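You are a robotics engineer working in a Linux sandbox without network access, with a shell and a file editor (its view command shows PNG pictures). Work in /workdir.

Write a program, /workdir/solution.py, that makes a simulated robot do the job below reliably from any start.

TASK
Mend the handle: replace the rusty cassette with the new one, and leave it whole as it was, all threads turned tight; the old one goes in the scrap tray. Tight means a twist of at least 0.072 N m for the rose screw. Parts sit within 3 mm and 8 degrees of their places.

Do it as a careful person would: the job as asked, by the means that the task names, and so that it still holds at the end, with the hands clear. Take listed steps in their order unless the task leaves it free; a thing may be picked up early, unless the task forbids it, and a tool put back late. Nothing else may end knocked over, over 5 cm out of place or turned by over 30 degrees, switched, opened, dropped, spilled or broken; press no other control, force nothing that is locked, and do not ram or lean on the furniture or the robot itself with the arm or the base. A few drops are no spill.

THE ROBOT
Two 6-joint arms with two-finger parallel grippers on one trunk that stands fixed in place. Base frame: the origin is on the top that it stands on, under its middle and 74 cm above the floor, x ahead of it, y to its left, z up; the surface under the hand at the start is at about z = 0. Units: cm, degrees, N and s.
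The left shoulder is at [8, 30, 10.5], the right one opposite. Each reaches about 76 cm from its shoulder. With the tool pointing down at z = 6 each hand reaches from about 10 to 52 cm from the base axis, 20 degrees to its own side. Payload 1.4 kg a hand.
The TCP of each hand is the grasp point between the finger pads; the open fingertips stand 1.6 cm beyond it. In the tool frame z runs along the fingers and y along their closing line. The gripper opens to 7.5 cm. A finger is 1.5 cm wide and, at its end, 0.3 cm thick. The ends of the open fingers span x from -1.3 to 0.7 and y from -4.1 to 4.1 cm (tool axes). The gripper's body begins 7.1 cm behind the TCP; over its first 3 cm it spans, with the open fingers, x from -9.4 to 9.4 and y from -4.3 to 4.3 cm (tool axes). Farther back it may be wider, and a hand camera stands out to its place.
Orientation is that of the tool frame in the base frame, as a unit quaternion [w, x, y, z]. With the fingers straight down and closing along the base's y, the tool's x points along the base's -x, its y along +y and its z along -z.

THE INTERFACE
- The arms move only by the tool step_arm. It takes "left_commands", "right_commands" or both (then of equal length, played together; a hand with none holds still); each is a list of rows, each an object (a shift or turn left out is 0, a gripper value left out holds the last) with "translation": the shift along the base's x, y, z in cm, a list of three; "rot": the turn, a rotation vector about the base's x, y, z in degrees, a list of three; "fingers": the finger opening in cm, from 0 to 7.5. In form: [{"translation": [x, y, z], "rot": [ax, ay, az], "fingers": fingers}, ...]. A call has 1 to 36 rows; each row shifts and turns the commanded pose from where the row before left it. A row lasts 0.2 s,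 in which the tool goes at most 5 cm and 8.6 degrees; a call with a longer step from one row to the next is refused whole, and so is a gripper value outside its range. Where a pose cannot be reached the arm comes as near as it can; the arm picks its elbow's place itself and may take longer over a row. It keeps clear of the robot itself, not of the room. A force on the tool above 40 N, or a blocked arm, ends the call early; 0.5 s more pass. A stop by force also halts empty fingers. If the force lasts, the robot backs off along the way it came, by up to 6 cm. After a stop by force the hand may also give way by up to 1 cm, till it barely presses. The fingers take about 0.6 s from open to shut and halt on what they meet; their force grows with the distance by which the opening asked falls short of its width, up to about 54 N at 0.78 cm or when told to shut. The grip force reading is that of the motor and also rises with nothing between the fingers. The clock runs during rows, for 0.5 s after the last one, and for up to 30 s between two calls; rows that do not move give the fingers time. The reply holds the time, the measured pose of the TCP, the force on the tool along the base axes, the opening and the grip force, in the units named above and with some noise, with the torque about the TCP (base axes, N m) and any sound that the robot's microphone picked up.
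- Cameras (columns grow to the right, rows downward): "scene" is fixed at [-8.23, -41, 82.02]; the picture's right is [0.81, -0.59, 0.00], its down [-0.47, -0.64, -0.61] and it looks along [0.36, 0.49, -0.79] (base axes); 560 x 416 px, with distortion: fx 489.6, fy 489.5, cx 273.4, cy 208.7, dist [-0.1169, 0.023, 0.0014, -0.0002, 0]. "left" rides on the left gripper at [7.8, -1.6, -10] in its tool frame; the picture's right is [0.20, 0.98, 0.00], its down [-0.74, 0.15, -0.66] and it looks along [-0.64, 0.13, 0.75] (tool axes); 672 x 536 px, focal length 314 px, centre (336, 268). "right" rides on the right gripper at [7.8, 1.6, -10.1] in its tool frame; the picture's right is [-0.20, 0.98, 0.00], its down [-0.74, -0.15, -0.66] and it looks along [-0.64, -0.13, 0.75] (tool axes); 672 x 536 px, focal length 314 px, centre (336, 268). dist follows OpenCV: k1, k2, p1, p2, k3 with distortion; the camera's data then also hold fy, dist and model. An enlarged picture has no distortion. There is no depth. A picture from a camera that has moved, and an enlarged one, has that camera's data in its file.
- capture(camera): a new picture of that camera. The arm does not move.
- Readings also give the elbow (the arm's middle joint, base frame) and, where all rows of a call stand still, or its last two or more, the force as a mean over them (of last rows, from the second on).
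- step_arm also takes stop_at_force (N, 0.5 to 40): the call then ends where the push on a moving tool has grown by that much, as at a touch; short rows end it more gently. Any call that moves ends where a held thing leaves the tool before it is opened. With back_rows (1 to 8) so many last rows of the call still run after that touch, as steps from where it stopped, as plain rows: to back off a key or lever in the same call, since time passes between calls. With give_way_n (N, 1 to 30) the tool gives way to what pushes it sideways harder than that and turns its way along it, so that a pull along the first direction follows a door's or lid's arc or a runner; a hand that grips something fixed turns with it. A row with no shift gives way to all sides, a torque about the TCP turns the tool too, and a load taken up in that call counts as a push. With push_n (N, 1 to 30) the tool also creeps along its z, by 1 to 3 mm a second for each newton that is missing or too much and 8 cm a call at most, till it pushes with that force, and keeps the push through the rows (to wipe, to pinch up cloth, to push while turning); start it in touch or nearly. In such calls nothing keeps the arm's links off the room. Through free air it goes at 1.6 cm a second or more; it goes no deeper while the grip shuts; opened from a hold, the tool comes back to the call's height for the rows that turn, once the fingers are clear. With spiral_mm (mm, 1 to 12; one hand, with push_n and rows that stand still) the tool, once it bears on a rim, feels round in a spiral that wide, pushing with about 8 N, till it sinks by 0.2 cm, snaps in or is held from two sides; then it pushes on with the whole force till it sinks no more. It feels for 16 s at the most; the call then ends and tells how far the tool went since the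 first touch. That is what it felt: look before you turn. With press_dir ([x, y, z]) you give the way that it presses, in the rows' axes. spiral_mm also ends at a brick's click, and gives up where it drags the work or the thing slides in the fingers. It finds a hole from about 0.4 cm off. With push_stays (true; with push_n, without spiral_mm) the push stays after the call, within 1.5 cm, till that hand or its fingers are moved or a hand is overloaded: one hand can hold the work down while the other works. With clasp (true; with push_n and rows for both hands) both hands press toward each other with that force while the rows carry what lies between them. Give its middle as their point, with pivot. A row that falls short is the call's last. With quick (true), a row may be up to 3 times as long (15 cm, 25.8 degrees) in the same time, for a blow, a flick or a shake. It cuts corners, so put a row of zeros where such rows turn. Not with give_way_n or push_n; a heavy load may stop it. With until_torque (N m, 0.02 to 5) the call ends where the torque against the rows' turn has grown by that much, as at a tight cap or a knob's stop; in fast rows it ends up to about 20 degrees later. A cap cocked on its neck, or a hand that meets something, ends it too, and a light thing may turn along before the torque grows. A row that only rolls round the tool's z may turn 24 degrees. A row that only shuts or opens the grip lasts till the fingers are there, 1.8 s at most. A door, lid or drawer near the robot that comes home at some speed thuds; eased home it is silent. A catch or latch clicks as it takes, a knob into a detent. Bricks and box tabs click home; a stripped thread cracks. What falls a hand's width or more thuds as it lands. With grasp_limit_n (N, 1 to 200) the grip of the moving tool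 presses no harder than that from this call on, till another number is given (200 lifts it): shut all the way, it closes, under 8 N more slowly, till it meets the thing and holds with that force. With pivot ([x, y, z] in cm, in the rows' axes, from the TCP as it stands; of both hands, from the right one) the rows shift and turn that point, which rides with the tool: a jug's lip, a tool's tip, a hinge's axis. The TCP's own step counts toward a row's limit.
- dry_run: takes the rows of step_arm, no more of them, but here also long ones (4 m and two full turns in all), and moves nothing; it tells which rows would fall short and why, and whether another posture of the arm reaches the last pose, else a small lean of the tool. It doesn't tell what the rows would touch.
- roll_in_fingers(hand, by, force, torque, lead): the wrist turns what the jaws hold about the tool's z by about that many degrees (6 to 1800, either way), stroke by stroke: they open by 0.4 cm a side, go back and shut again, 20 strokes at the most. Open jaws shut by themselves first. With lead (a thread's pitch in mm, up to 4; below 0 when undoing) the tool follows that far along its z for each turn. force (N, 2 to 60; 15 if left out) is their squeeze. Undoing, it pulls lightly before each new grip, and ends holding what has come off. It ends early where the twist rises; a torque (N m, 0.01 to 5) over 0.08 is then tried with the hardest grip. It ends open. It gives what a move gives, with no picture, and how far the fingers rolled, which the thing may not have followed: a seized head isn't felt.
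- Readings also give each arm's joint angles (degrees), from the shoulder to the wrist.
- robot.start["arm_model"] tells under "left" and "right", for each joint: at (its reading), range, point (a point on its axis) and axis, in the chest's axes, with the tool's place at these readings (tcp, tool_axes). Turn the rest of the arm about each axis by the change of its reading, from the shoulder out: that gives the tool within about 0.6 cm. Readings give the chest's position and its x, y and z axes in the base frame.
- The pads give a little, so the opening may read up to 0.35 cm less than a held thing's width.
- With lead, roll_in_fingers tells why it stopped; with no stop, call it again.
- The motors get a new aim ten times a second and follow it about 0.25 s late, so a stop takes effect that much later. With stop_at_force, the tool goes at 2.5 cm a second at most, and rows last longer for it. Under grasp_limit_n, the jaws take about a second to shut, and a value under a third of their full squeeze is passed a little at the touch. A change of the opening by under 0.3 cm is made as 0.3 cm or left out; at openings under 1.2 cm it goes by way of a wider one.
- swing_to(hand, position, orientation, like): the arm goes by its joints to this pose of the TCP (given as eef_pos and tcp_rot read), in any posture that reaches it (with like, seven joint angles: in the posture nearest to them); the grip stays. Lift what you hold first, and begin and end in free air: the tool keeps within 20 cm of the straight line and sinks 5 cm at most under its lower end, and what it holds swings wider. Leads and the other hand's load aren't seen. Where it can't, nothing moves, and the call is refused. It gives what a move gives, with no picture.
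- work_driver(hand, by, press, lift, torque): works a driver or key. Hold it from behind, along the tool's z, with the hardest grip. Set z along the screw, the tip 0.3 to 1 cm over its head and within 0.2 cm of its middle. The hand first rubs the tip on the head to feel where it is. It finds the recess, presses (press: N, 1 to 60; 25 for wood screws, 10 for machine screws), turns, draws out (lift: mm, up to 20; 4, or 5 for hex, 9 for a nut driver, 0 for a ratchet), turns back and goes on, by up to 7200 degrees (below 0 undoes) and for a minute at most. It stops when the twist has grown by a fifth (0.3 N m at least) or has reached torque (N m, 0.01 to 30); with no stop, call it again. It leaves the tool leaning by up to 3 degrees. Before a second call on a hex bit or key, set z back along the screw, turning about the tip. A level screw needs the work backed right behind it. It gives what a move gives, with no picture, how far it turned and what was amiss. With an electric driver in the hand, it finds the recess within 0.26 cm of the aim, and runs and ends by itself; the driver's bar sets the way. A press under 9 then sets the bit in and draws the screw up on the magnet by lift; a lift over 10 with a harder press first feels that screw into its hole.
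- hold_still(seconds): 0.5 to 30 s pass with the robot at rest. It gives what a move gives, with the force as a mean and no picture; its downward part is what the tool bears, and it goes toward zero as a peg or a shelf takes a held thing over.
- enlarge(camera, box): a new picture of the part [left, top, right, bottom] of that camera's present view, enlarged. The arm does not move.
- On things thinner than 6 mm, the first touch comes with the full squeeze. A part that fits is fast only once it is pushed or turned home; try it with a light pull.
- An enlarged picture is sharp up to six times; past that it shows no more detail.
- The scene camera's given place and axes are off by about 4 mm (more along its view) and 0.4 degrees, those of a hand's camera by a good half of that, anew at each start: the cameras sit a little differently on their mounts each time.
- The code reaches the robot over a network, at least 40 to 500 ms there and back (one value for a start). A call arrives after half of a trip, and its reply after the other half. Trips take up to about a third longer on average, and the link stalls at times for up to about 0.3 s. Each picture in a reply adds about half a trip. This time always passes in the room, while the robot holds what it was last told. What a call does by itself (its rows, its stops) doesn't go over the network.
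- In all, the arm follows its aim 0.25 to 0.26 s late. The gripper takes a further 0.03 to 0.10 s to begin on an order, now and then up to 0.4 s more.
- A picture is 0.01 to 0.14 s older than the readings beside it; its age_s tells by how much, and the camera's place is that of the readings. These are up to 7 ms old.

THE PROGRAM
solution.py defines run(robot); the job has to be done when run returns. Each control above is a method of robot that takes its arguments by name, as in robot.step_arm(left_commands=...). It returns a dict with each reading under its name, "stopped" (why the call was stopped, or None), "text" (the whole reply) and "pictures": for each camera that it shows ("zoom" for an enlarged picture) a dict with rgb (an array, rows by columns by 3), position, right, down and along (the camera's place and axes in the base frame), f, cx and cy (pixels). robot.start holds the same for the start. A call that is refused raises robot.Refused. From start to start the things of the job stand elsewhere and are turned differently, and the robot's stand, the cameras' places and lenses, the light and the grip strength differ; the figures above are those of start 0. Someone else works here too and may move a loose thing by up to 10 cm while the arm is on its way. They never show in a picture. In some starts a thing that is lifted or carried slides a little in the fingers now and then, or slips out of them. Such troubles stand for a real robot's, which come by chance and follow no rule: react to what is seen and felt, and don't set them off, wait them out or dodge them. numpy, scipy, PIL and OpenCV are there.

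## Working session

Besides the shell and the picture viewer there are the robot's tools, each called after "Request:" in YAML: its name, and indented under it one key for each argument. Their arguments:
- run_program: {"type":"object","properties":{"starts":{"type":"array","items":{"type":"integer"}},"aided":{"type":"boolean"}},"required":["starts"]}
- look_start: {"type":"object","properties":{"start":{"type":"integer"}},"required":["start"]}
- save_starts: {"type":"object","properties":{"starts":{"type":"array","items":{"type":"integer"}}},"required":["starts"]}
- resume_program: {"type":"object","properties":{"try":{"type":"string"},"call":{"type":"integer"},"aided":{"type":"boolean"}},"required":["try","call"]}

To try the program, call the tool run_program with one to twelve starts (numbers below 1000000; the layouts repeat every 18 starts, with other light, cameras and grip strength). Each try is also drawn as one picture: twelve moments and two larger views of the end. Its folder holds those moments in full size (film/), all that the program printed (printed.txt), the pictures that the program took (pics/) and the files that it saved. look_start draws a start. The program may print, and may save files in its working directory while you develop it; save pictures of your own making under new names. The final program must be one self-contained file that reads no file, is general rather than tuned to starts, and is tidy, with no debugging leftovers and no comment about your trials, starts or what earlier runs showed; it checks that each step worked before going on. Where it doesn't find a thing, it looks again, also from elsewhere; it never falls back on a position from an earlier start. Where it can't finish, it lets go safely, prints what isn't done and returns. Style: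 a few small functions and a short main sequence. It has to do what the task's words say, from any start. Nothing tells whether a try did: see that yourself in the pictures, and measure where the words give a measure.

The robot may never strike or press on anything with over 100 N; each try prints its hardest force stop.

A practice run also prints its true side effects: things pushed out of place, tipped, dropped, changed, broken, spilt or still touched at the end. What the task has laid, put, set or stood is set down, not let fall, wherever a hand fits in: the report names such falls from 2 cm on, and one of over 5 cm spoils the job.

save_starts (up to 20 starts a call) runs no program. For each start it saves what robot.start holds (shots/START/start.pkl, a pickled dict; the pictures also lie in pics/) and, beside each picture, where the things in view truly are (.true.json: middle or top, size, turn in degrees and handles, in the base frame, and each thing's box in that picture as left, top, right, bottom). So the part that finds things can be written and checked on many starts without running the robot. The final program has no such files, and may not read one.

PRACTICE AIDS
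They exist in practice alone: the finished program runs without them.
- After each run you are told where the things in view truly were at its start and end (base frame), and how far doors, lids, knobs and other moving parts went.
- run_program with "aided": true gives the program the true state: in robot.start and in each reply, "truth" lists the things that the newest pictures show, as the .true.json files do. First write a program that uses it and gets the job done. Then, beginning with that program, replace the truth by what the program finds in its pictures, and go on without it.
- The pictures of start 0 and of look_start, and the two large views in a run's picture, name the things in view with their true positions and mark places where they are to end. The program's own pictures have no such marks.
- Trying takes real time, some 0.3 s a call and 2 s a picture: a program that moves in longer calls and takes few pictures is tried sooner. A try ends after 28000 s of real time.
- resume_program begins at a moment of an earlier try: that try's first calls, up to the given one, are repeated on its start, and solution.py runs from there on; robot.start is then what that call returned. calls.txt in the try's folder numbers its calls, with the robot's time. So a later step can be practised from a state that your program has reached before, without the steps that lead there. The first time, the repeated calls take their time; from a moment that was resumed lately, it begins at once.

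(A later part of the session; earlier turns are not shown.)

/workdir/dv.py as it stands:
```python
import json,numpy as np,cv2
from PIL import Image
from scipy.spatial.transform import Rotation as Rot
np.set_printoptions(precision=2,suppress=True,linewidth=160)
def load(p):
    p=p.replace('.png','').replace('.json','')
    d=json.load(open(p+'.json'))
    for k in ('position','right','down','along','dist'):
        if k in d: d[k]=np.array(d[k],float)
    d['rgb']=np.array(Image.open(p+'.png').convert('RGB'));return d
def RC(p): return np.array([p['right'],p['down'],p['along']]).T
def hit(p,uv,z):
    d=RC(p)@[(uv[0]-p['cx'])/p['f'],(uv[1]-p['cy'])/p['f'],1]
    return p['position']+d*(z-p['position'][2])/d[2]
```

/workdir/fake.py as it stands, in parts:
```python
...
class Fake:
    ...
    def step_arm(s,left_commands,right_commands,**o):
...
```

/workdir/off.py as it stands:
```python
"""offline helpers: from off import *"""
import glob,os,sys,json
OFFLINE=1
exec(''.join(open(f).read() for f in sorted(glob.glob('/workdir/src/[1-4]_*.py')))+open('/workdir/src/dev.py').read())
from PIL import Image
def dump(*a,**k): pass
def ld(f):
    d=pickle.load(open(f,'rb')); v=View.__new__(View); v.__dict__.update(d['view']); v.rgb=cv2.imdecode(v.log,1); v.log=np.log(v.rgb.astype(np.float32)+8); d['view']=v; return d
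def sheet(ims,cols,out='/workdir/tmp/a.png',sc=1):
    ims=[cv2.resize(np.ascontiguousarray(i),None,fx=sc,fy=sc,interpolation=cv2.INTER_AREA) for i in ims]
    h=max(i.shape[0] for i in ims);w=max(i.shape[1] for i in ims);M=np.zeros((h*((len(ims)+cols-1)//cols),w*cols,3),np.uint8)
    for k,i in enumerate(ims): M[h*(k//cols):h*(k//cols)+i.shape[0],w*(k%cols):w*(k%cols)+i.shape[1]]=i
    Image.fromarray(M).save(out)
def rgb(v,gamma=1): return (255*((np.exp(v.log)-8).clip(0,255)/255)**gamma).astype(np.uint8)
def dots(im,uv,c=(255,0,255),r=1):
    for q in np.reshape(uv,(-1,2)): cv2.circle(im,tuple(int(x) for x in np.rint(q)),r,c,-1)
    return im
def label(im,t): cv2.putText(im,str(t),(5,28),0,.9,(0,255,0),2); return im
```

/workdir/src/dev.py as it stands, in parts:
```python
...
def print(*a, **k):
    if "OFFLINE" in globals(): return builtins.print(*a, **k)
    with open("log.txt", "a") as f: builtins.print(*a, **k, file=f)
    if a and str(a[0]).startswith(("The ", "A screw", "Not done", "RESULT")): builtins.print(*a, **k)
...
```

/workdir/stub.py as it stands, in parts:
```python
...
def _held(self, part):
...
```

```bash
cd /workdir; cat > bs.py <<'E'
import json,glob,sys,numpy as np
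np.set_printoptions(precision=2,suppress=True)
for f in sorted(glob.glob(f'runs/{sys.argv[1]}*/out.txt')):
    print(f[5:-8])
    for l in open(f):
        r=json.loads(l); L=r['lift']; lf='first' if not L else f"L{L['speed']} {np.sign(L['push']).astype(int)} {L['yaw']:.1f}"
        a=' '.join(f'{q[3]}/{q[4]}' for q in r['a'])
        if 'lost' in r: print('  ',lf,a,'LOST'); continue
        ok=len(r['b'])==2 and all(q[3]==0 and q[4]==3.3 for q in r['b'])
        if len(sys.argv)>2 and ok: print('.',end=''); continue
        b='ok' if ok else ' '.join(f'{q[3]}/{q[4]}@{q[0]},{q[1]}' for q in r['b'])
        print(' ',' '.join(f"{lf} {a} own{np.ravel(r['own'])} p{np.array(r['push'],int)} t{np.round(r['trim'],1)} m{np.array(r['miss']) if any(r['miss']) else ''} v{r['speed']} -> {b}".split()))
E
python3 bs.py 058
```

```text
058_start212
  first 0/4.4 0/4.4 own[-0.03 -0.01 -0.02 -0.07] p[1 1] t[ 0.1 0.4 -0.3] m v1.1 -> ok
  L0.1 [0 0] -0.7 0/3.9 0/3.9 own[-0.05 -0.02 -0.01 -0.02] p[1 1] t[-0.3 0.2 -0.7] m v0.4 -> ok
  L0.1 [1 0] -1.5 1/4.0 1/4.1 own[-0.08 0.01 0.02 0.03] p[ 1 -1] t[ 0.4 0.1 -1.6] m v1.1 -> ok
  L0.1 [-1 -1] 0.2 2/4.0 2/3.9 own[0.02 0.03 0.07 0.04] p[-1 -1] t[-0.2 0. -0.7] m[ 0.01 -0.01] v0.4 -> ok
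  L0.3 [-1 1] 0.1 2/4.0 2/4.1 own[ 0.05 -0.04 0.02 -0.03] p[-1 1] t[-0.1 0.3 0.4] m[-0.01 -0. ] v0.4 -> ok
  L0.3 [0 1] 0.8 2/4.0 2/4.0 own[-0. -0.03 -0.05 -0.02] p[1 1] t[0.7 0.6 0.8] m[-0.01 0.03] v0.4 -> ok
  L0.1 [-1 1] -0.3 1/4.1 1/4.1 own[ 0.05 -0.02 0.03 -0.02] p[-1 1] t[-0.5 0.1 0.3] m v0.4 -> ok
058_start214
  first 0/4.4 0/4.4 own[-0.02 -0.02 -0.03 -0.02] p[1 1] t[-0.4 0.4 0.3] m v1.1 -> 0/3.3@0.0,1.8 17/3.4@0.1,-1.8
  L0.1 [ 0 -1] 0.8 1/4.0 3/4.0 own[0.01 0.02 0.15 0.08] p[-1 -1] t[-0.7 1.5 -2.3] m v0.1 -> 66/0.1@5.8,60.9 0/3.3@0.0,-1.8
058_start215
  first 0/4.2 0/4.2 own[-0.03 -0.02 -0.01 -0.02] p[1 1] t[-0.6 0.6 -0.3] m v1.1 -> ok
  L1.1 [0 0] -1.1 1/3.7 1/3.7 own[-0.01 -0.01 0.03 -0.01] p[-1 1] t[-0.8 -0.6 -0.7] m v0.4 -> 0/3.3@0.0,1.8 13/3.4@0.1,-1.9
  L0.3 [0 1] -0.2 1/3.9 1/3.9 own[-0.02 -0.03 0.25 -0.09] p[-1 1] t[ 1.4 2.9 -4.2] m v1.1 -> 9/3.4@0.1,1.9 13/3.4@0.2,-1.8
  L1.1 [0 0] 0.8 0/3.3 14/3.4 own[ 0.32 0.06 0.65 -0.02] p[-1 -1] t[-0.3 3. -5. ] m v0.1 -> ok
  L0.3 [0 0] 0.9 1/3.9 1/3.9 own[ 0.06 0.03 -0. 0.04] p[-1 -1] t[-0.1 -0.1 0.9] m v0.4 -> ok
  L1.1 [ 1 -1] -1.5 0/3.8 0/3.7 own[-0.08 0.03 0.02 0.03] p[ 1 -1] t[ 0. 0.1 -1.6] m v0.1 -> ok
  L0.3 [ 1 -1] -1.1 1/3.7 1/3.6 own[-0.08 0.03 0.02 0.03] p[ 1 -1] t[ 0.9 0.1 -1.6] m[0. 0.03] v0.1 -> ok
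  L1.1 [ 0 -1] 1.2 0/3.8 0/3.8 own[ 0.01 0.03 -0.07 0.03] p[ 1 -1] t[0.1 0.1 1.2] m v1.1 -> ok
  L0.3 [ 1 -1] 0.8 1/3.7 1/3.7 own[-0.01 0.03 -0.06 0.03] p[ 1 -1] t[1.1 0.1 0.8] m[-0. 0.04] v0.1 -> ok
  L0.3 [-1 0] 0.8 4/3.9 4/3.8 own[0.07 0.03 0.02 0.03] p[-1 -1] t[0. 0.3 0.9] m v0.1 -> ok
  L0.1 [-1 0] -1.5 1/4.0 1/4.1 own[ 0.22 -0.05 -0.18 -0.02] p[-1 1] t[0.8 0.5 5. ] m v0.1 -> ok
  L1.1 [0 1] 1.4 0/3.8 0/3.8 own[ 0.29 -0.02 -0.29 0.03] p[-1 -1] t[-0. -0.2 5. ] m v1.1 -> 0/3.8@0.0,1.8 0/3.8@0.0,-1.8
  L1.1 [ 0 -1] -1.4 0/3.8 0/3.8 own[-0.18 -0.01 0.17 0.02] p[ 1 -1] t[ 0.1 0.2 -5. ] m v0.4 -> 0/3.8@0.0,1.8 0/3.8@0.0,-1.8
  L1.1 [0 0] 0.9 0/4.0 0/4.0 own[-0.07 -0.03 -0. -0.02] p[1 1] t[-0.2 -0. -1.1] m v1.1 -> ok
  L0.3 [-1 1] 1.2 1/3.8 1/3.9 own[ 0.05 -0.04 0.01 -0.03] p[-1 1] t[ 0. -0.2 0.7] m v0.1 -> ok
  L0.1 [ 0 -1] -1.5 1/4.1 1/4.0 own[-0.07 0.03 0.05 0.03] p[ 1 -1] t[-0. 0.5 -1.9] m v1.1 -> 1/3.5@0.0,1.8 1/3.4@0.0,-1.8
  L1.1 [ 0 -1] 1.1 2/4.0 2/3.9 own[-0.02 0.03 -0.04 0.04] p[ 1 -1] t[-0. 0.2 0.4] m v0.4 -> ok
  L0.3 [1 1] -0.1 1/4.1 1/4.1 own[-0.04 -0.04 -0.03 -0.03] p[1 1] t[-0. 0. -0.1] m v1.1 -> ok
  L0.3 [0 0] 0.0 1/4.0 1/4.0 own[ 0.04 -0.05 0.01 -0.04] p[-1 1] t[0.9 0.7 0.5] m[-0.04 0.02] v1.1 -> 1/3.5@0.0,1.8 1/3.4@0.0,-1.8
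058_start216
  first 0/4.3 0/4.3 own[-0.02 -0.01 0.02 -0.03] p[1 1] t[-0.4 1. -0.5] m v0.4 -> 0/3.3@0.0,1.8 6/3.2@0.2,-1.8
  L1.1 [-1 1] 0.6 1/3.9 1/3.9 own[ 0.07 -0.03 0.03 -0.02] p[-1 1] t[-0.4 0.5 0.5] m[-0.01 -0.01] v0.1 -> ok
  L1.1 [ 0 -1] -0.0 1/3.8 1/3.8 own[-0.04 0.04 -0.02 0.04] p[ 1 -1] t[-0.1 0.2 -0.4] m v1.1 -> ok
  L1.1 [0 0] -1.1 0/3.9 0/3.9 own[-0.15 -0.03 0.28 0.01] p[-1 1] t[ 0.2 1.6 -5. ] m v0.1 -> 85/5.4@-1.1,1.3 0/3.3@0.0,-1.8
058_start217
  first 0/4.2 0/4.2 own[-0. 0.02 -0.03 0.02] p[ 1 -1] t[0.5 0.5 0.5] m v1.1 -> 41/3.7@0.2,1.9 13/3.4@-0.2,-1.8
058_start218
  first 0/4.1 0/4.1 own[-0. -0.01 -0.04 -0.02] p[1 1] t[-0.5 0.4 0.7] m v1.1 -> ok
  L0.1 [0 1] 0.4 1/3.9 1/3.9 own[-0.01 -0.04 -0.03 -0.03] p[1 1] t[0.6 1.5 0.3] m[-0.03 0.02] v0.4 -> ok
  L1.1 [0 0] -0.8 0/3.8 0/3.8 own[ 0.01 -0.02 0.04 -0.01] p[-1 1] t[-0.7 -0.3 -0.5] m v0.1 -> 11/3.4@0.1,1.9 19/3.3@-0.2,-1.8
   L0.3 [0 0] 0.9 2/3.6 3/3.5 LOST
058_start219
  first 0/4.3 0/4.3 own[-0.03 -0.02 -0.03 -0.07] p[1 1] t[0.2 0.3 0.1] m v1.1 -> ok
  L0.1 [ 0 -1] 0.0 1/3.9 1/3.9 own[-0.03 0.04 -0.03 0.04] p[ 1 -1] t[-0.1 0.4 0. ] m v0.4 -> ok
  L0.1 [-1 1] -1.3 2/3.8 2/3.9 own[ 0.02 -0.03 0.07 -0.02] p[-1 1] t[ 0.4 0.9 -0.8] m[-0.03 0.02] v0.4 -> ok
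  L0.3 [-1 -1] 1.1 4/3.9 4/3.5 own[0.06 0.04 0.04 0.07] p[-1 -1] t[ 0.2 -0.3 0.3] m[0.02 0.02] v0.4 -> ok
  L1.1 [-1 1] 0.7 2/3.7 2/3.8 own[ 0.06 -0.03 0.01 -0.02] p[-1 1] t[-0.2 -0. 0.8] m v0.4 -> ok
  L0.1 [0 0] 0.7 1/3.8 1/3.8 own[-0.02 0.03 -0.03 0.03] p[ 1 -1] t[0.4 0.4 0.3] m v1.1 -> ok
  L0.3 [0 0] 0.8 2/3.9 2/3.8 own[ 0.01 0. -0.03 0.01] p[ 1 -1] t[0.9 0.8 0.5] m v1.1 -> 11/3.4@-0.1,1.8 0/3.3@0.0,-1.8
  L0.1 [ 1 -1] -0.4 0/3.9 0/3.9 own[ 0.12 -0.09 0.02 0.04] p[-1 1] t[-0.1 1.2 1.6] m v0.4 -> 2/3.4@0.0,1.7 1/3.5@0.0,-1.7
  L0.1 [0 1] -1.4 0/4.0 0/4.0 own[ 0.02 -0.03 0.01 -0.03] p[-1 1] t[-0.5 -1.7 0.1] m[ 0.04 -0.01] v0.1 -> 41/4.1@0.1,1.9 3/3.3@0.1,-1.8
058_start220
  first 0/4.4 0/4.4 own[-0. 0.04 -0.01 0.03] p[ 1 -1] t[0. 1. 0.1] m v0.1 -> ok
  L1.1 [0 0] -0.6 1/3.6 1/3.6 own[-0.04 0.03 -0.01 0.04] p[ 1 -1] t[-0.9 0.1 -0.5] m[ 0.01 -0.04] v1.1 -> ok
  L0.3 [0 0] 0.3 1/3.4 1/3.5 own[-0.03 0.02 -0.03 0.03] p[ 1 -1] t[ 0. -0.2 -0.1] m[ 0.02 -0.02] v0.1 -> ok
  L0.3 [1 1] -0.0 3/3.6 3/3.8 own[-0.06 -0.06 -0.02 -0.03] p[1 1] t[ 0.3 -0.1 -0.7] m v0.4 -> ok
  L0.1 [0 0] 1.4 1/4.0 1/3.9 own[ 0.02 0. -0.05 -0.01] p[1 1] t[-0.8 0.4 1.1] m v1.1 -> ok
  L1.1 [1 1] -1.1 1/3.9 1/3.9 own[-0.04 -0.03 -0.01 -0.03] p[1 1] t[ 0.6 0.2 -0.5] m[0. 0.03] v0.1 -> ok
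  L1.1 [ 0 -1] 0.0 1/3.7 1/3.6 own[-0.03 0.04 -0.03 0.04] p[ 1 -1] t[-0.1 0.3 0.1] m v1.1 -> ok
  L1.1 [-1 -1] 0.2 1/4.0 1/4.0 own[0.02 0.03 0.03 0.04] p[-1 -1] t[-0.2 0.8 -0.1] m[-0.04 -0.01] v0.1 -> ok
  L0.1 [1 0] 1.3 2/4.1 2/4.1 own[-0. -0.02 -0.04 -0.02] p[1 1] t[-0.4 0.4 0.7] m v1.1 -> ok
  L0.1 [ 0 -1] -1.2 1/4.1 1/4.0 own[-0.05 0.03 0.01 0.03] p[ 1 -1] t[ 0. 0.4 -0.9] m v0.1 -> 1/3.4@0.0,1.8 1/3.4@0.0,-1.8
  L0.1 [-1 1] 0.5 2/4.2 2/4.3 own[ 0.03 -0.03 0.03 -0.03] p[-1 1] t[-0.2 -0.2 -0. ] m v0.1 -> 1/3.4@0.0,1.8 1/3.5@0.0,-1.8
  L0.1 [ 1 -1] 0.2 1/4.3 1/4.3 own[-0.01 0.02 -0.04 0.02] p[ 1 -1] t[1. 1.2 0.5] m[-0.03 0.02] v1.1 -> 2/3.6@0.0,1.8 2/3.6@0.0,-1.8
  L1.1 [ 0 -1] 0.5 0/4.3 0/4.3 own[-0. 0.01 -0.04 0.04] p[ 1 -1] t[0.3 0.4 0.7] m v0.4 -> 1/3.6@0.0,1.8 1/3.6@0.0,-1.8
  L1.1 [1 0] -0.3 1/4.5 1/4.5 own[-0. 0.01 -0.04 0.03] p[ 1 -1] t[0.4 0.4 0.7] m v1.1 -> 0/3.6@0.0,1.8 0/3.6@0.0,-1.8
  L0.1 [0 0] 0.8 1/4.3 1/4.3 own[-0.01 0.01 -0.03 0.03] p[ 1 -1] t[-0.1 0.3 0.4] m[ 0.01 -0.02] v1.1 -> 0/3.6@0.0,1.8 0/3.6@0.0,-1.8
  L0.3 [0 0] 0.5 1/4.3 1/4.4 own[-0. 0.01 -0.04 0.03] p[ 1 -1] t[0.2 0.8 0.7] m[-0.01 -0.01] v0.4 -> 1/3.6@0.0,1.8 1/3.5@0.0,-1.8
  L1.1 [ 0 -1] -1.4 0/4.4 0/4.4 own[-0.03 0.05 -0.03 0.04] p[ 1 -1] t[-0.2 0.2 0. ] m v0.1 -> 0/3.7@0.0,1.8 0/3.7@0.0,-1.8
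  L0.3 [-1 1] 1.3 1/4.3 1/4.4 own[-0.14 -0.11 -0.03 0.05] p[1 1] t[ 0. -1.6 -1.7] m v0.4 -> 2/3.5@-0.1,1.7 2/3.5@0.0,-1.7
  L1.1 [-1 -1] 0.2 2/4.3 2/4.3 own[0.17 0.01 0.07 0.13] p[-1 -1] t[-1. 2.4 1.6] m v1.1 -> 3/3.5@0.1,1.8 3/3.6@0.1,-1.7
  L0.3 [ 1 -1] 1.4 3/4.5 4/4.2 own[ 0.24 0.1 -0.03 -0.02] p[-1 -1] t[-0.8 2.6 4.2] m v0.4 -> 2/3.7@0.1,1.9 2/3.7@0.1,-1.8
  L0.1 [-1 0] -0.9 4/4.4 7/4.0 own[ 0.26 0.03 -0.22 -0.04] p[-1 1] t[-0.1 0.4 5. ] m v0.4 -> 8/3.2@0.2,1.8 0/3.3@0.0,-1.8
058_start221
  first 1/4.4 1/4.4 own[-0.03 -0.01 -0.02 -0.04] p[1 1] t[-0.4 0.5 -0.1] m v1.1 -> ok
  L0.1 [ 1 -1] -0.7 1/3.9 1/3.8 own[-0.04 0.03 -0.02 0.04] p[ 1 -1] t[ 0. -0.1 -0.4] m[0.01 0. ] v1.1 -> ok
  L0.1 [1 1] 1.3 1/4.3 1/4.3 own[ 0.02 -0.02 -0.06 -0.02] p[1 1] t[-0.2 0.4 1.3] m v1.1 -> ok
  L0.3 [0 0] 0.6 2/3.8 2/3.9 own[ 0.03 -0.02 -0.03 -0.01] p[-1 1] t[-0.5 -0.8 0.9] m v0.1 -> 5/3.3@-0.2,1.8 5/3.5@0.1,-1.7
  L0.1 [ 1 -1] -0.3 1/4.3 1/4.2 own[-0.04 0.04 0.23 -0.08] p[-1 1] t[ 0.3 2.3 -4.4] m v0.4 -> 7/3.4@-0.1,1.9 8/3.2@-0.2,-1.8
  L1.1 [0 0] -0.9 4/4.2 4/4.0 own[-0.23 0.13 -0.19 0.06] p[ 1 -1] t[-1.5 -3. -0.5] m v1.1 -> ok
  L1.1 [1 1] 1.4 5/4.0 6/4.2 own[ 0.04 -0.03 0.07 0.02] p[-1 1] t[-0.5 0.1 -0.5] m[0.02 0.01] v0.1 -> 4/3.4@0.1,1.9 1/3.4@0.0,-1.8
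  L1.1 [0 1] 0.2 3/4.2 4/3.8 own[0.27 0.16 0.02 0.06] p[-1 -1] t[-2.6 3. 4. ] m v0.4 -> 3/3.5@-0.1,1.9 3/3.6@0.1,-1.8
  L0.1 [-1 0] -1.5 3/4.1 1/4.1 own[-0.26 -0.04 0.05 -0.03] p[1 1] t[ 0.8 -2.6 -4.9] m v0.4 -> 1/3.5@-0.1,1.8 1/3.5@-0.1,-1.8
  L0.3 [0 1] 0.2 1/4.0 1/4.0 own[-0.05 -0.03 0.02 -0.02] p[1 1] t[-0.1 0.4 -1.1] m v0.1 -> 1/3.5@0.0,1.8 1/3.5@0.0,-1.8
  L0.3 [ 0 -1] -1.1 4/4.1 4/3.9 own[-0.04 0.03 0.08 0.04] p[-1 -1] t[-0.3 -0.2 -2. ] m v1.1 -> ok
  L0.3 [ 0 -1] 0.6 1/3.9 1/3.9 own[-0.03 0.03 -0.03 0.03] p[ 1 -1] t[ 0.3 0.3 -0.1] m v0.4 -> ok
  L0.1 [-1 0] -1.5 1/4.3 1/4.3 own[ 0.23 0.01 -0.16 0.03] p[-1 -1] t[-0.4 0.8 5. ] m v0.4 -> 2/3.4@-0.1,1.8 2/3.5@0.0,-1.8
  L1.1 [1 1] -0.9 0/3.3 0/3.3 own[-0.18 -0.02 0.17 0.01] p[1 1] t[-0.1 0.1 -5. ] m v0.1 -> 0/3.5@0.0,1.8 0/3.5@0.0,-1.8
  L0.3 [0 0] 1.3 1/4.1 1/4.1 own[-0.01 0.03 -0.04 0.03] p[ 1 -1] t[0.5 0.8 0.5] m[-0.02 0.01] v0.1 -> 1/3.4@0.0,1.8 1/3.3@0.0,-1.8
  L1.1 [ 1 -1] 1.4 1/3.8 1/3.8 own[ 0.01 0.03 -0.06 0.03] p[ 1 -1] t[0.1 0.2 1.1] m v0.1 -> ok
  L1.1 [0 0] 0.3 1/3.9 1/3.9 own[ 0.37 -0.06 -0.07 -0.02] p[-1 1] t[0.8 3. 5. ] m v0.1 -> 0/3.3@0.0,1.8 16/3.4@0.1,-1.8
058_start222
  first 0/4.4 0/4.4 own[ 0.04 0.01 -0.06 -0.04] p[1 1] t[-0.3 0.6 1.6] m v0.4 -> 42/3.9@0.2,1.9 0/3.3@0.0,-1.8
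058_start223
  first 0/4.3 0/4.4 own[ 0.02 -0.01 -0.07 -0.07] p[1 1] t[0.3 0.3 1.5] m v0.4 -> 0/3.3@0.0,1.8 7/3.2@0.2,-1.9
  L0.3 [-1 0] 0.9 1/4.0 1/4.0 own[ 0.09 0. 0.25 -0.08] p[-1 1] t[ 0.5 3. -2.5] m v0.4 -> 84/3.1@-3.0,2.5 84/-0.4@10.1,1.0
```

```bash
cd /workdir
python3 - <<'E'
import json,glob,re
for s in (212,214,215,216,217,218,219,220,221,222,223):
    r=json.loads(open(f'/workdir/runs/058_start{s}/out.txt').readline())
    L=open(f'/workdir/runs/058_start{s}/log.txt').read().split('\n')
    t=[l for l in L if l.startswith('   turn')][0]
    ok=all(q[3]==0 for q in r['b'])
    print(s,'ok ' if ok else 'BAD',r['push'],round(r['cam']),re.sub(r'\s+',' ',t[8:]),r['f'])
E
ls runs/058_start217/pics | tail -8; tail -12 runs/058_start217/calls.txt
```

```text
212 ok  [1.0, 1.0] 45 3 0.3 read [-0.23 -0.22 1.25] bend [-0.05 -0.02 0.04 -0.02 -0.04 0.03] turn [ 0.39 -0.18 -0.48] [-1.1 -1.1 -0.5] [-0.2, -0.2, -0.3]
214 BAD [1.0, 1.0] -135 3 0.6 read [-0.2 -0.14 1.19] bend [-0.06 -0.04 0.01 -0.17 0.04 -0.03] turn [ 0.76 -0.55 0.14] [-1. -0.6 0.6] [-1.9, 1.0, -0.3]
215 ok  [1.0, 1.0] 31 4 0.7 read [-0.25 -0.14 1.11] bend [-0.01 -0.11 0.03 0.01 -0.07 -0.15] turn [ 0.06 -0.7 0.03] [-1.3 -1.4 -0.6] [0.4, -0.2, 0.6]
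216 BAD [1.0, 1.0] 45 4 0.4 read [-0.22 -0.18 1.19] bend [-0.07 -0.03 0.01 -0.07 -0.03 0.17] turn [ 0.56 -0.58 0.09] [-2.2 -1.9 -1.2] [-0.5, -0.6, 0.3]
217 BAD [1.0, -1.0] 22 4 0.5 read [-0.21 0.23 1.02] bend [-0. 0.05 0.04 0.2 0.05 0.02] turn [-0.8 -0.56 0.32] [-0.9 1.4 0. ] [-1.9, -2.4, 0.6]
218 ok  [1.0, 1.0] 17 4 1.4 read [-0.22 -0.16 1.12] bend [-0.01 -0.13 0.03 -0.02 0.02 -0.19] turn [-0.17 -0.24 -0.07] [ 0.9 -1.5 -0.3] [0.3, -1.0, 0.3]
219 ok  [1.0, 1.0] 45 4 0.4 read [-0.19 -0.2 1.11] bend [-0.07 -0.04 0. -0.14 -0.05 0.1 ] turn [ 0.04 -0.26 0.01] [-1.7 -0.5 -0.4] [-0.6, 0.3, 0.3]
220 ok  [1.0, -1.0] 45 3 0.8 read [-0.17 0.17 1.19] bend [-0.07 0.04 0.06 0.23 0.05 0.12] turn [-0.73 -0.52 0.28] [0. 1.7 0.3] [-0.6, 1.9, 0.6]
221 ok  [1.0, 1.0] 33 4 0.4 read [-0.24 -0.23 1.23] bend [-0.03 -0.06 0.04 -0.07 -0.06 -0.06] turn [-0.01 -0.3 0.12] [-2.3 -1. -1.4] [-0.4, -0.4, 0.2]
222 BAD [1.0, 1.0] 29 4 0.2 read [-0.24 -0.24 1.39] bend [-0.01 -0.05 0.02 0.02 0.02 0.01] turn [ 0.06 -0.66 0.49] [-1.5 -2.2 -0.3] [1.3, -1.0, 5.8]
223 BAD [1.0, 1.0] -28 3 0.5 read [-0.27 -0.23 1.14] bend [ 0.02 -0.05 0.06 -0.2 -0.08 -0.06] turn [ 0.91 -0.33 0.13] [-1.3 -0.6 -1.3] [0.4, -0.6, -0.3]
255_zoom.json
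255_zoom.png
262_zoom.json
262_zoom.png
264_right.json
264_right.png
267_zoom.json
267_zoom.png
215 508.5 s step_arm
216 509.8 s step_arm
217 511.0 s step_arm
218 512.2 s step_arm
219 514.1 s step_arm
220 515.9 s step_arm
221 516.3 s enlarge
222 518.1 s step_arm
223 518.5 s capture
224 519.7 s step_arm
225 521.0 s step_arm
226 521.3 s enlarge
```

```bash
cd /workdir; cat > t21.py <<'E'
from off import *
from dv import *
ims=[]
for s in (212,214,216,217,222,223):
    run=f'runs/058_start{s}'; fs=sorted(glob.glob(run+'/pics/*.png'),key=lambda f:int(os.path.basename(f).split('_')[0]))
    n=len(open(run+'/out.txt').readlines())
    # the first landing: first wide picture after the last 'held' dump
    wides=[f for f in fs if 'zoom' not in f and 'scene' not in f]
    w=wides[-n] if 'lost' not in open(run+'/out.txt').read() else wides[-n+1]
    i=fs.index(w); im=np.array(Image.open(fs[i+1]).convert('RGB')); ims.append(label(im.copy(),s))
sheet(ims,3,sc=.8)
E
OMP_NUM_THREADS=1 python3 t21.py
```

```text
(no output)
```

View /workdir/tmp/a.png

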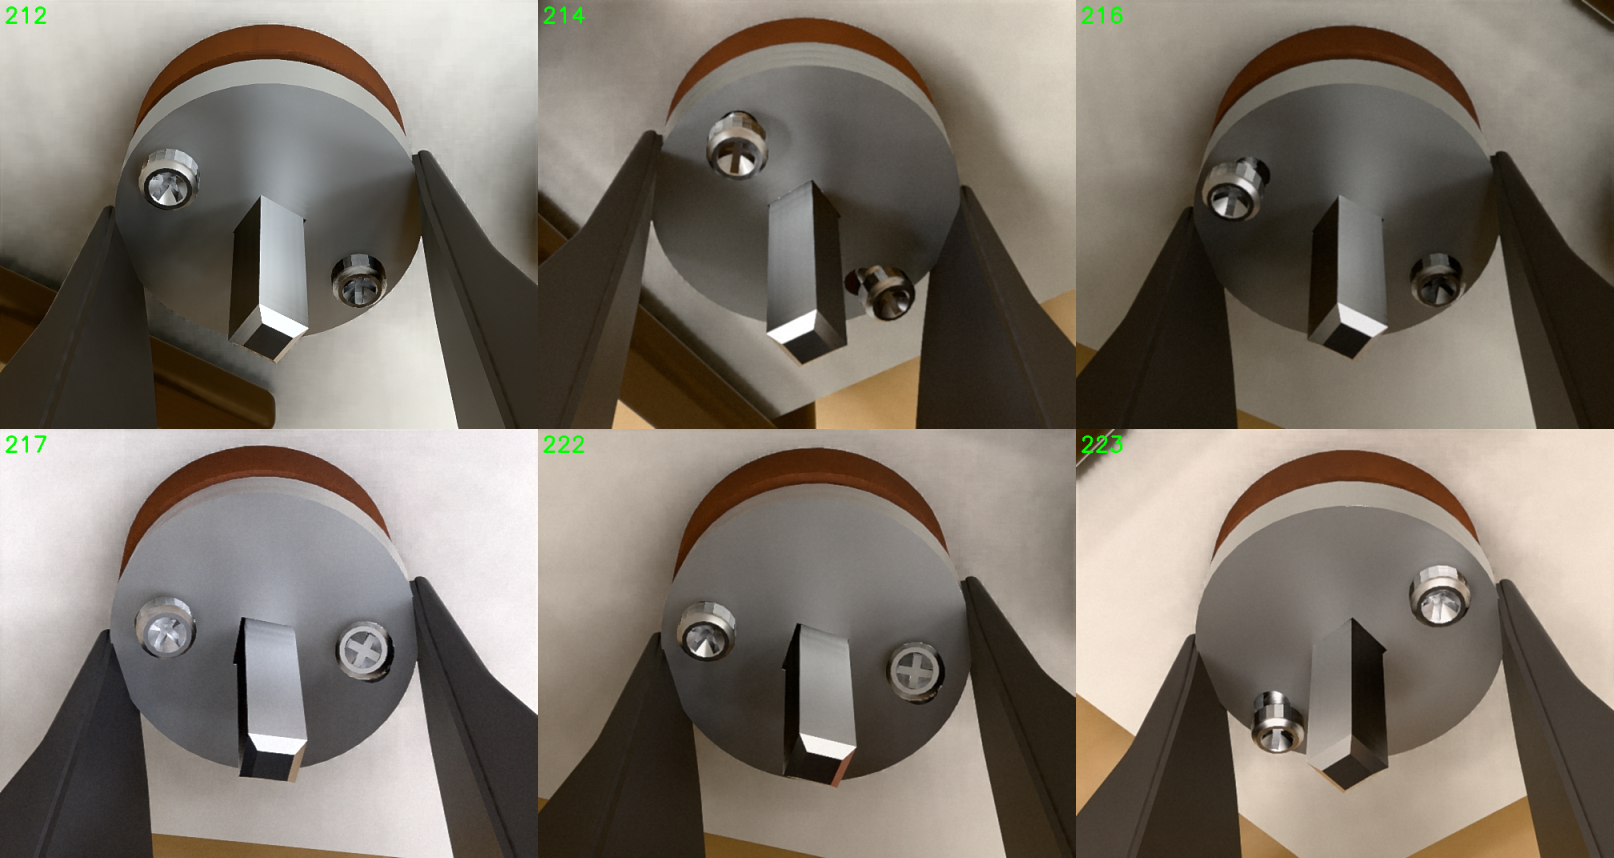

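```bash
cd /workdir; grep "PLAN plate" runs/058_start217/log.txt; cat > fine.sh <<'E'
cat > solution.py <<F
import numpy as np
SIDE="$1"
def run(robot):
    out=[]
    def go(rows,**k): return robot.step_arm(**{SIDE+"_commands":rows,("left" if SIDE=="right" else "right")+"_commands":[{}]*len(rows)},**k)
    def T(s):
        r=robot.enlarge(camera=SIDE,box=[250,215,420,351])
        t=sorted((t for t in r["truth"] if t["name"] in("rose screw","rose plate","rusty cassette","new cassette") and t["centre"][2]>2),key=lambda t:(t["name"],-t["centre"][1]))
        out.append(str(s[SIDE+"_eef_pos"])+str(s[SIDE+"_force"])+" | ".join(f'{x["centre"]} {x["tilt"]}/{x["foot_top_z"][0]}/{x["yaw"]:.0f}' for x in t))
    T(robot.start)
    for rows in $2:
        T(go([r if isinstance(r,dict) else {"translation":[0,0,r] if np.isscalar(r) else r} for r in rows]+[{}]))
    open("out.txt","w").write("\n".join(out)+"\n")
F
E
sh fine.sh right "[[-.1]]*9"
```

```text
PLAN plate right yaw 15 lean 0 478.6 call 198
```

Request:
resume_program:
  try: "058_start217"
  call: 224
  aided: true

```text
start 217: the program ran to its end; ended at 536 s after 19 calls; force stops 0; side effects: handle plate is still touched; picture: runs/059_start217/film.png
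truly, at the start (base frame, cm): new cassette middle [22.5, -20.5, 0.5], turned 69.0 degrees; rose cover middle [28.0, -2.5, 4.8], turned -90.0 degrees; door lever middle [28.0, 2.4, 8.1], turned -90.0 degrees; handle scrap top [38.5, 27.8, 0.4], turned -76.0 degrees; scrap tray middle [38.5, 27.8, 1.1], turned -76.0 degrees; cross screwdriver middle [19.6, 22.6, 1.5], turned -113.0 degrees; door handle leaflet middle [57.5, -4.6, 13.3], turned -97.0 degrees
truly, at the end (base frame, cm): new cassette middle [22.5, -20.5, 0.5], turned 69.0 degrees; rose plate middle [28.0, -2.5, 5.1], turned -89.0 degrees; rose screw middle [28.0, -0.7, 4.7], turned 40.0 degrees; rose screw middle [28.2, -4.3, 4.8], turned -18.0 degrees; rose cover middle [28.0, 9.4, 4.8], turned -30.0 degrees; door lever middle [22.5, -5.3, 2.8], turned -90.0 degrees; rusty cassette middle [28.0, -2.5, 4.0], turned -93.0 degrees; handle scrap top [38.5, 27.8, 0.4], turned -76.0 degrees; cross screwdriver middle [19.6, 22.6, 1.5], turned -113.0 degrees; scrap tray middle [38.5, 27.8, 1.1], turned -76.0 degrees; door handle leaflet middle [57.5, -4.6, 13.3], turned -97.0 degrees
```

```bash
cd /workdir; cat runs/059*/out.txt
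```

```text
[28.32, -2.57, 7.54][0.8, 2.5, 0.3][28.0, -2.5, 5.9] 1/5.5/-90 | [28.0, -0.7, 5.3] 1/3.9/45 | [28.0, -4.3, 5.3] 1/3.8/-22
[28.27, -2.54, 7.5][-1.5, 1.0, -0.1][28.0, -2.5, 5.9] 1/5.5/-90 | [28.0, -0.7, 5.3] 1/3.8/45 | [28.0, -4.3, 5.3] 1/3.8/-22
[28.27, -2.54, 7.5][-0.5, 0.8, -0.3][28.0, -2.5, 5.9] 1/5.4/-90 | [28.0, -0.7, 5.3] 1/3.8/45 | [28.0, -4.3, 5.3] 1/3.8/-22
[28.24, -2.55, 7.24][0.9, 1.2, -0.5][28.0, -2.5, 5.7] 1/5.2/-90 | [28.0, -0.7, 5.1] 1/3.6/45 | [28.0, -4.3, 5.0] 1/3.5/-22
[28.26, -2.58, 7.23][0.0, 1.5, -0.1][28.0, -2.5, 5.7] 1/5.2/-90 | [28.0, -0.7, 5.0] 1/3.6/45 | [28.0, -4.3, 5.0] 1/3.5/-22
[28.24, -2.55, 7.13][-1.2, -0.3, -0.6][28.0, -2.5, 5.6] 1/5.1/-90 | [28.0, -0.7, 5.0] 1/3.5/45 | [28.2, -4.3, 4.9] 4/3.4/-17
[28.23, -2.54, 7.06][-1.2, 1.0, -0.2][28.0, -2.5, 5.5] 1/5.0/-90 | [27.8, -0.6, 4.9] 3/3.4/39 | [28.2, -4.3, 4.9] 4/3.4/-18
[28.23, -2.54, 6.99][0.4, 0.7, -0.4][28.0, -2.5, 5.4] 1/5.0/-90 | [27.8, -0.6, 4.8] 4/3.4/39 | [28.2, -4.3, 4.8] 5/3.3/-18
[28.23, -2.57, 6.73][-1.0, 0.6, 0.6][28.0, -2.5, 5.2] 1/4.7/-90 | [28.0, -0.7, 4.7] 0/3.3/40 | [28.2, -4.3, 4.8] 5/3.3/-18
[28.25, -2.57, 6.7][-0.3, 0.7, -0.7][28.0, -2.5, 5.1] 1/4.7/-90 | [28.0, -0.7, 4.7] 0/3.3/40 | [28.2, -4.3, 4.8] 5/3.3/-18
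```

```bash
cd /workdir; ls runs/059_start217/pics | tr '\n' ' '; cat runs/059_start217/pics/$(ls runs/059_start217/pics | grep true | head -1) | head -c 1500; cat dv.py | head -20; python3 - <<'E'
import pickle,glob
d=pickle.load(open(sorted(glob.glob('/workdir/runs/058_start217/d*_held.pkl'))[-1],'rb')); print([t for t in d['truth'] if 'screw' in t['name']][:1])
E
```

```text
268_zoom.json 268_zoom.png 270_zoom.json 270_zoom.png 272_zoom.json 272_zoom.png 274_zoom.json 274_zoom.png 276_zoom.json 276_zoom.png 278_zoom.json 278_zoom.png 281_zoom.json 281_zoom.png 283_zoom.json 283_zoom.png 285_zoom.json 285_zoom.png 287_zoom.json 287_zoom.png import json,numpy as np,cv2
from PIL import Image
from scipy.spatial.transform import Rotation as Rot
np.set_printoptions(precision=2,suppress=True,linewidth=160)
def load(p):
    p=p.replace('.png','').replace('.json','')
    d=json.load(open(p+'.json'))
    for k in ('position','right','down','along','dist'):
        if k in d: d[k]=np.array(d[k],float)
    d['rgb']=np.array(Image.open(p+'.png').convert('RGB'));return d
def RC(p): return np.array([p['right'],p['down'],p['along']]).T
def hit(p,uv,z):
    d=RC(p)@[(uv[0]-p['cx'])/p['f'],(uv[1]-p['cy'])/p['f'],1]
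    return p['position']+d*(z-p['position'][2])/d[2]
[{'name': 'rose screw', 'centre': [28.1, -0.6, 9.1], 'size': [0.9, 0.9, 2.9], 'yaw': 38.0, 'tilt': 0, 'foot_top_z': [7.7, 10.6]}]cat: runs/059_start217/pics/: Is a directory
```

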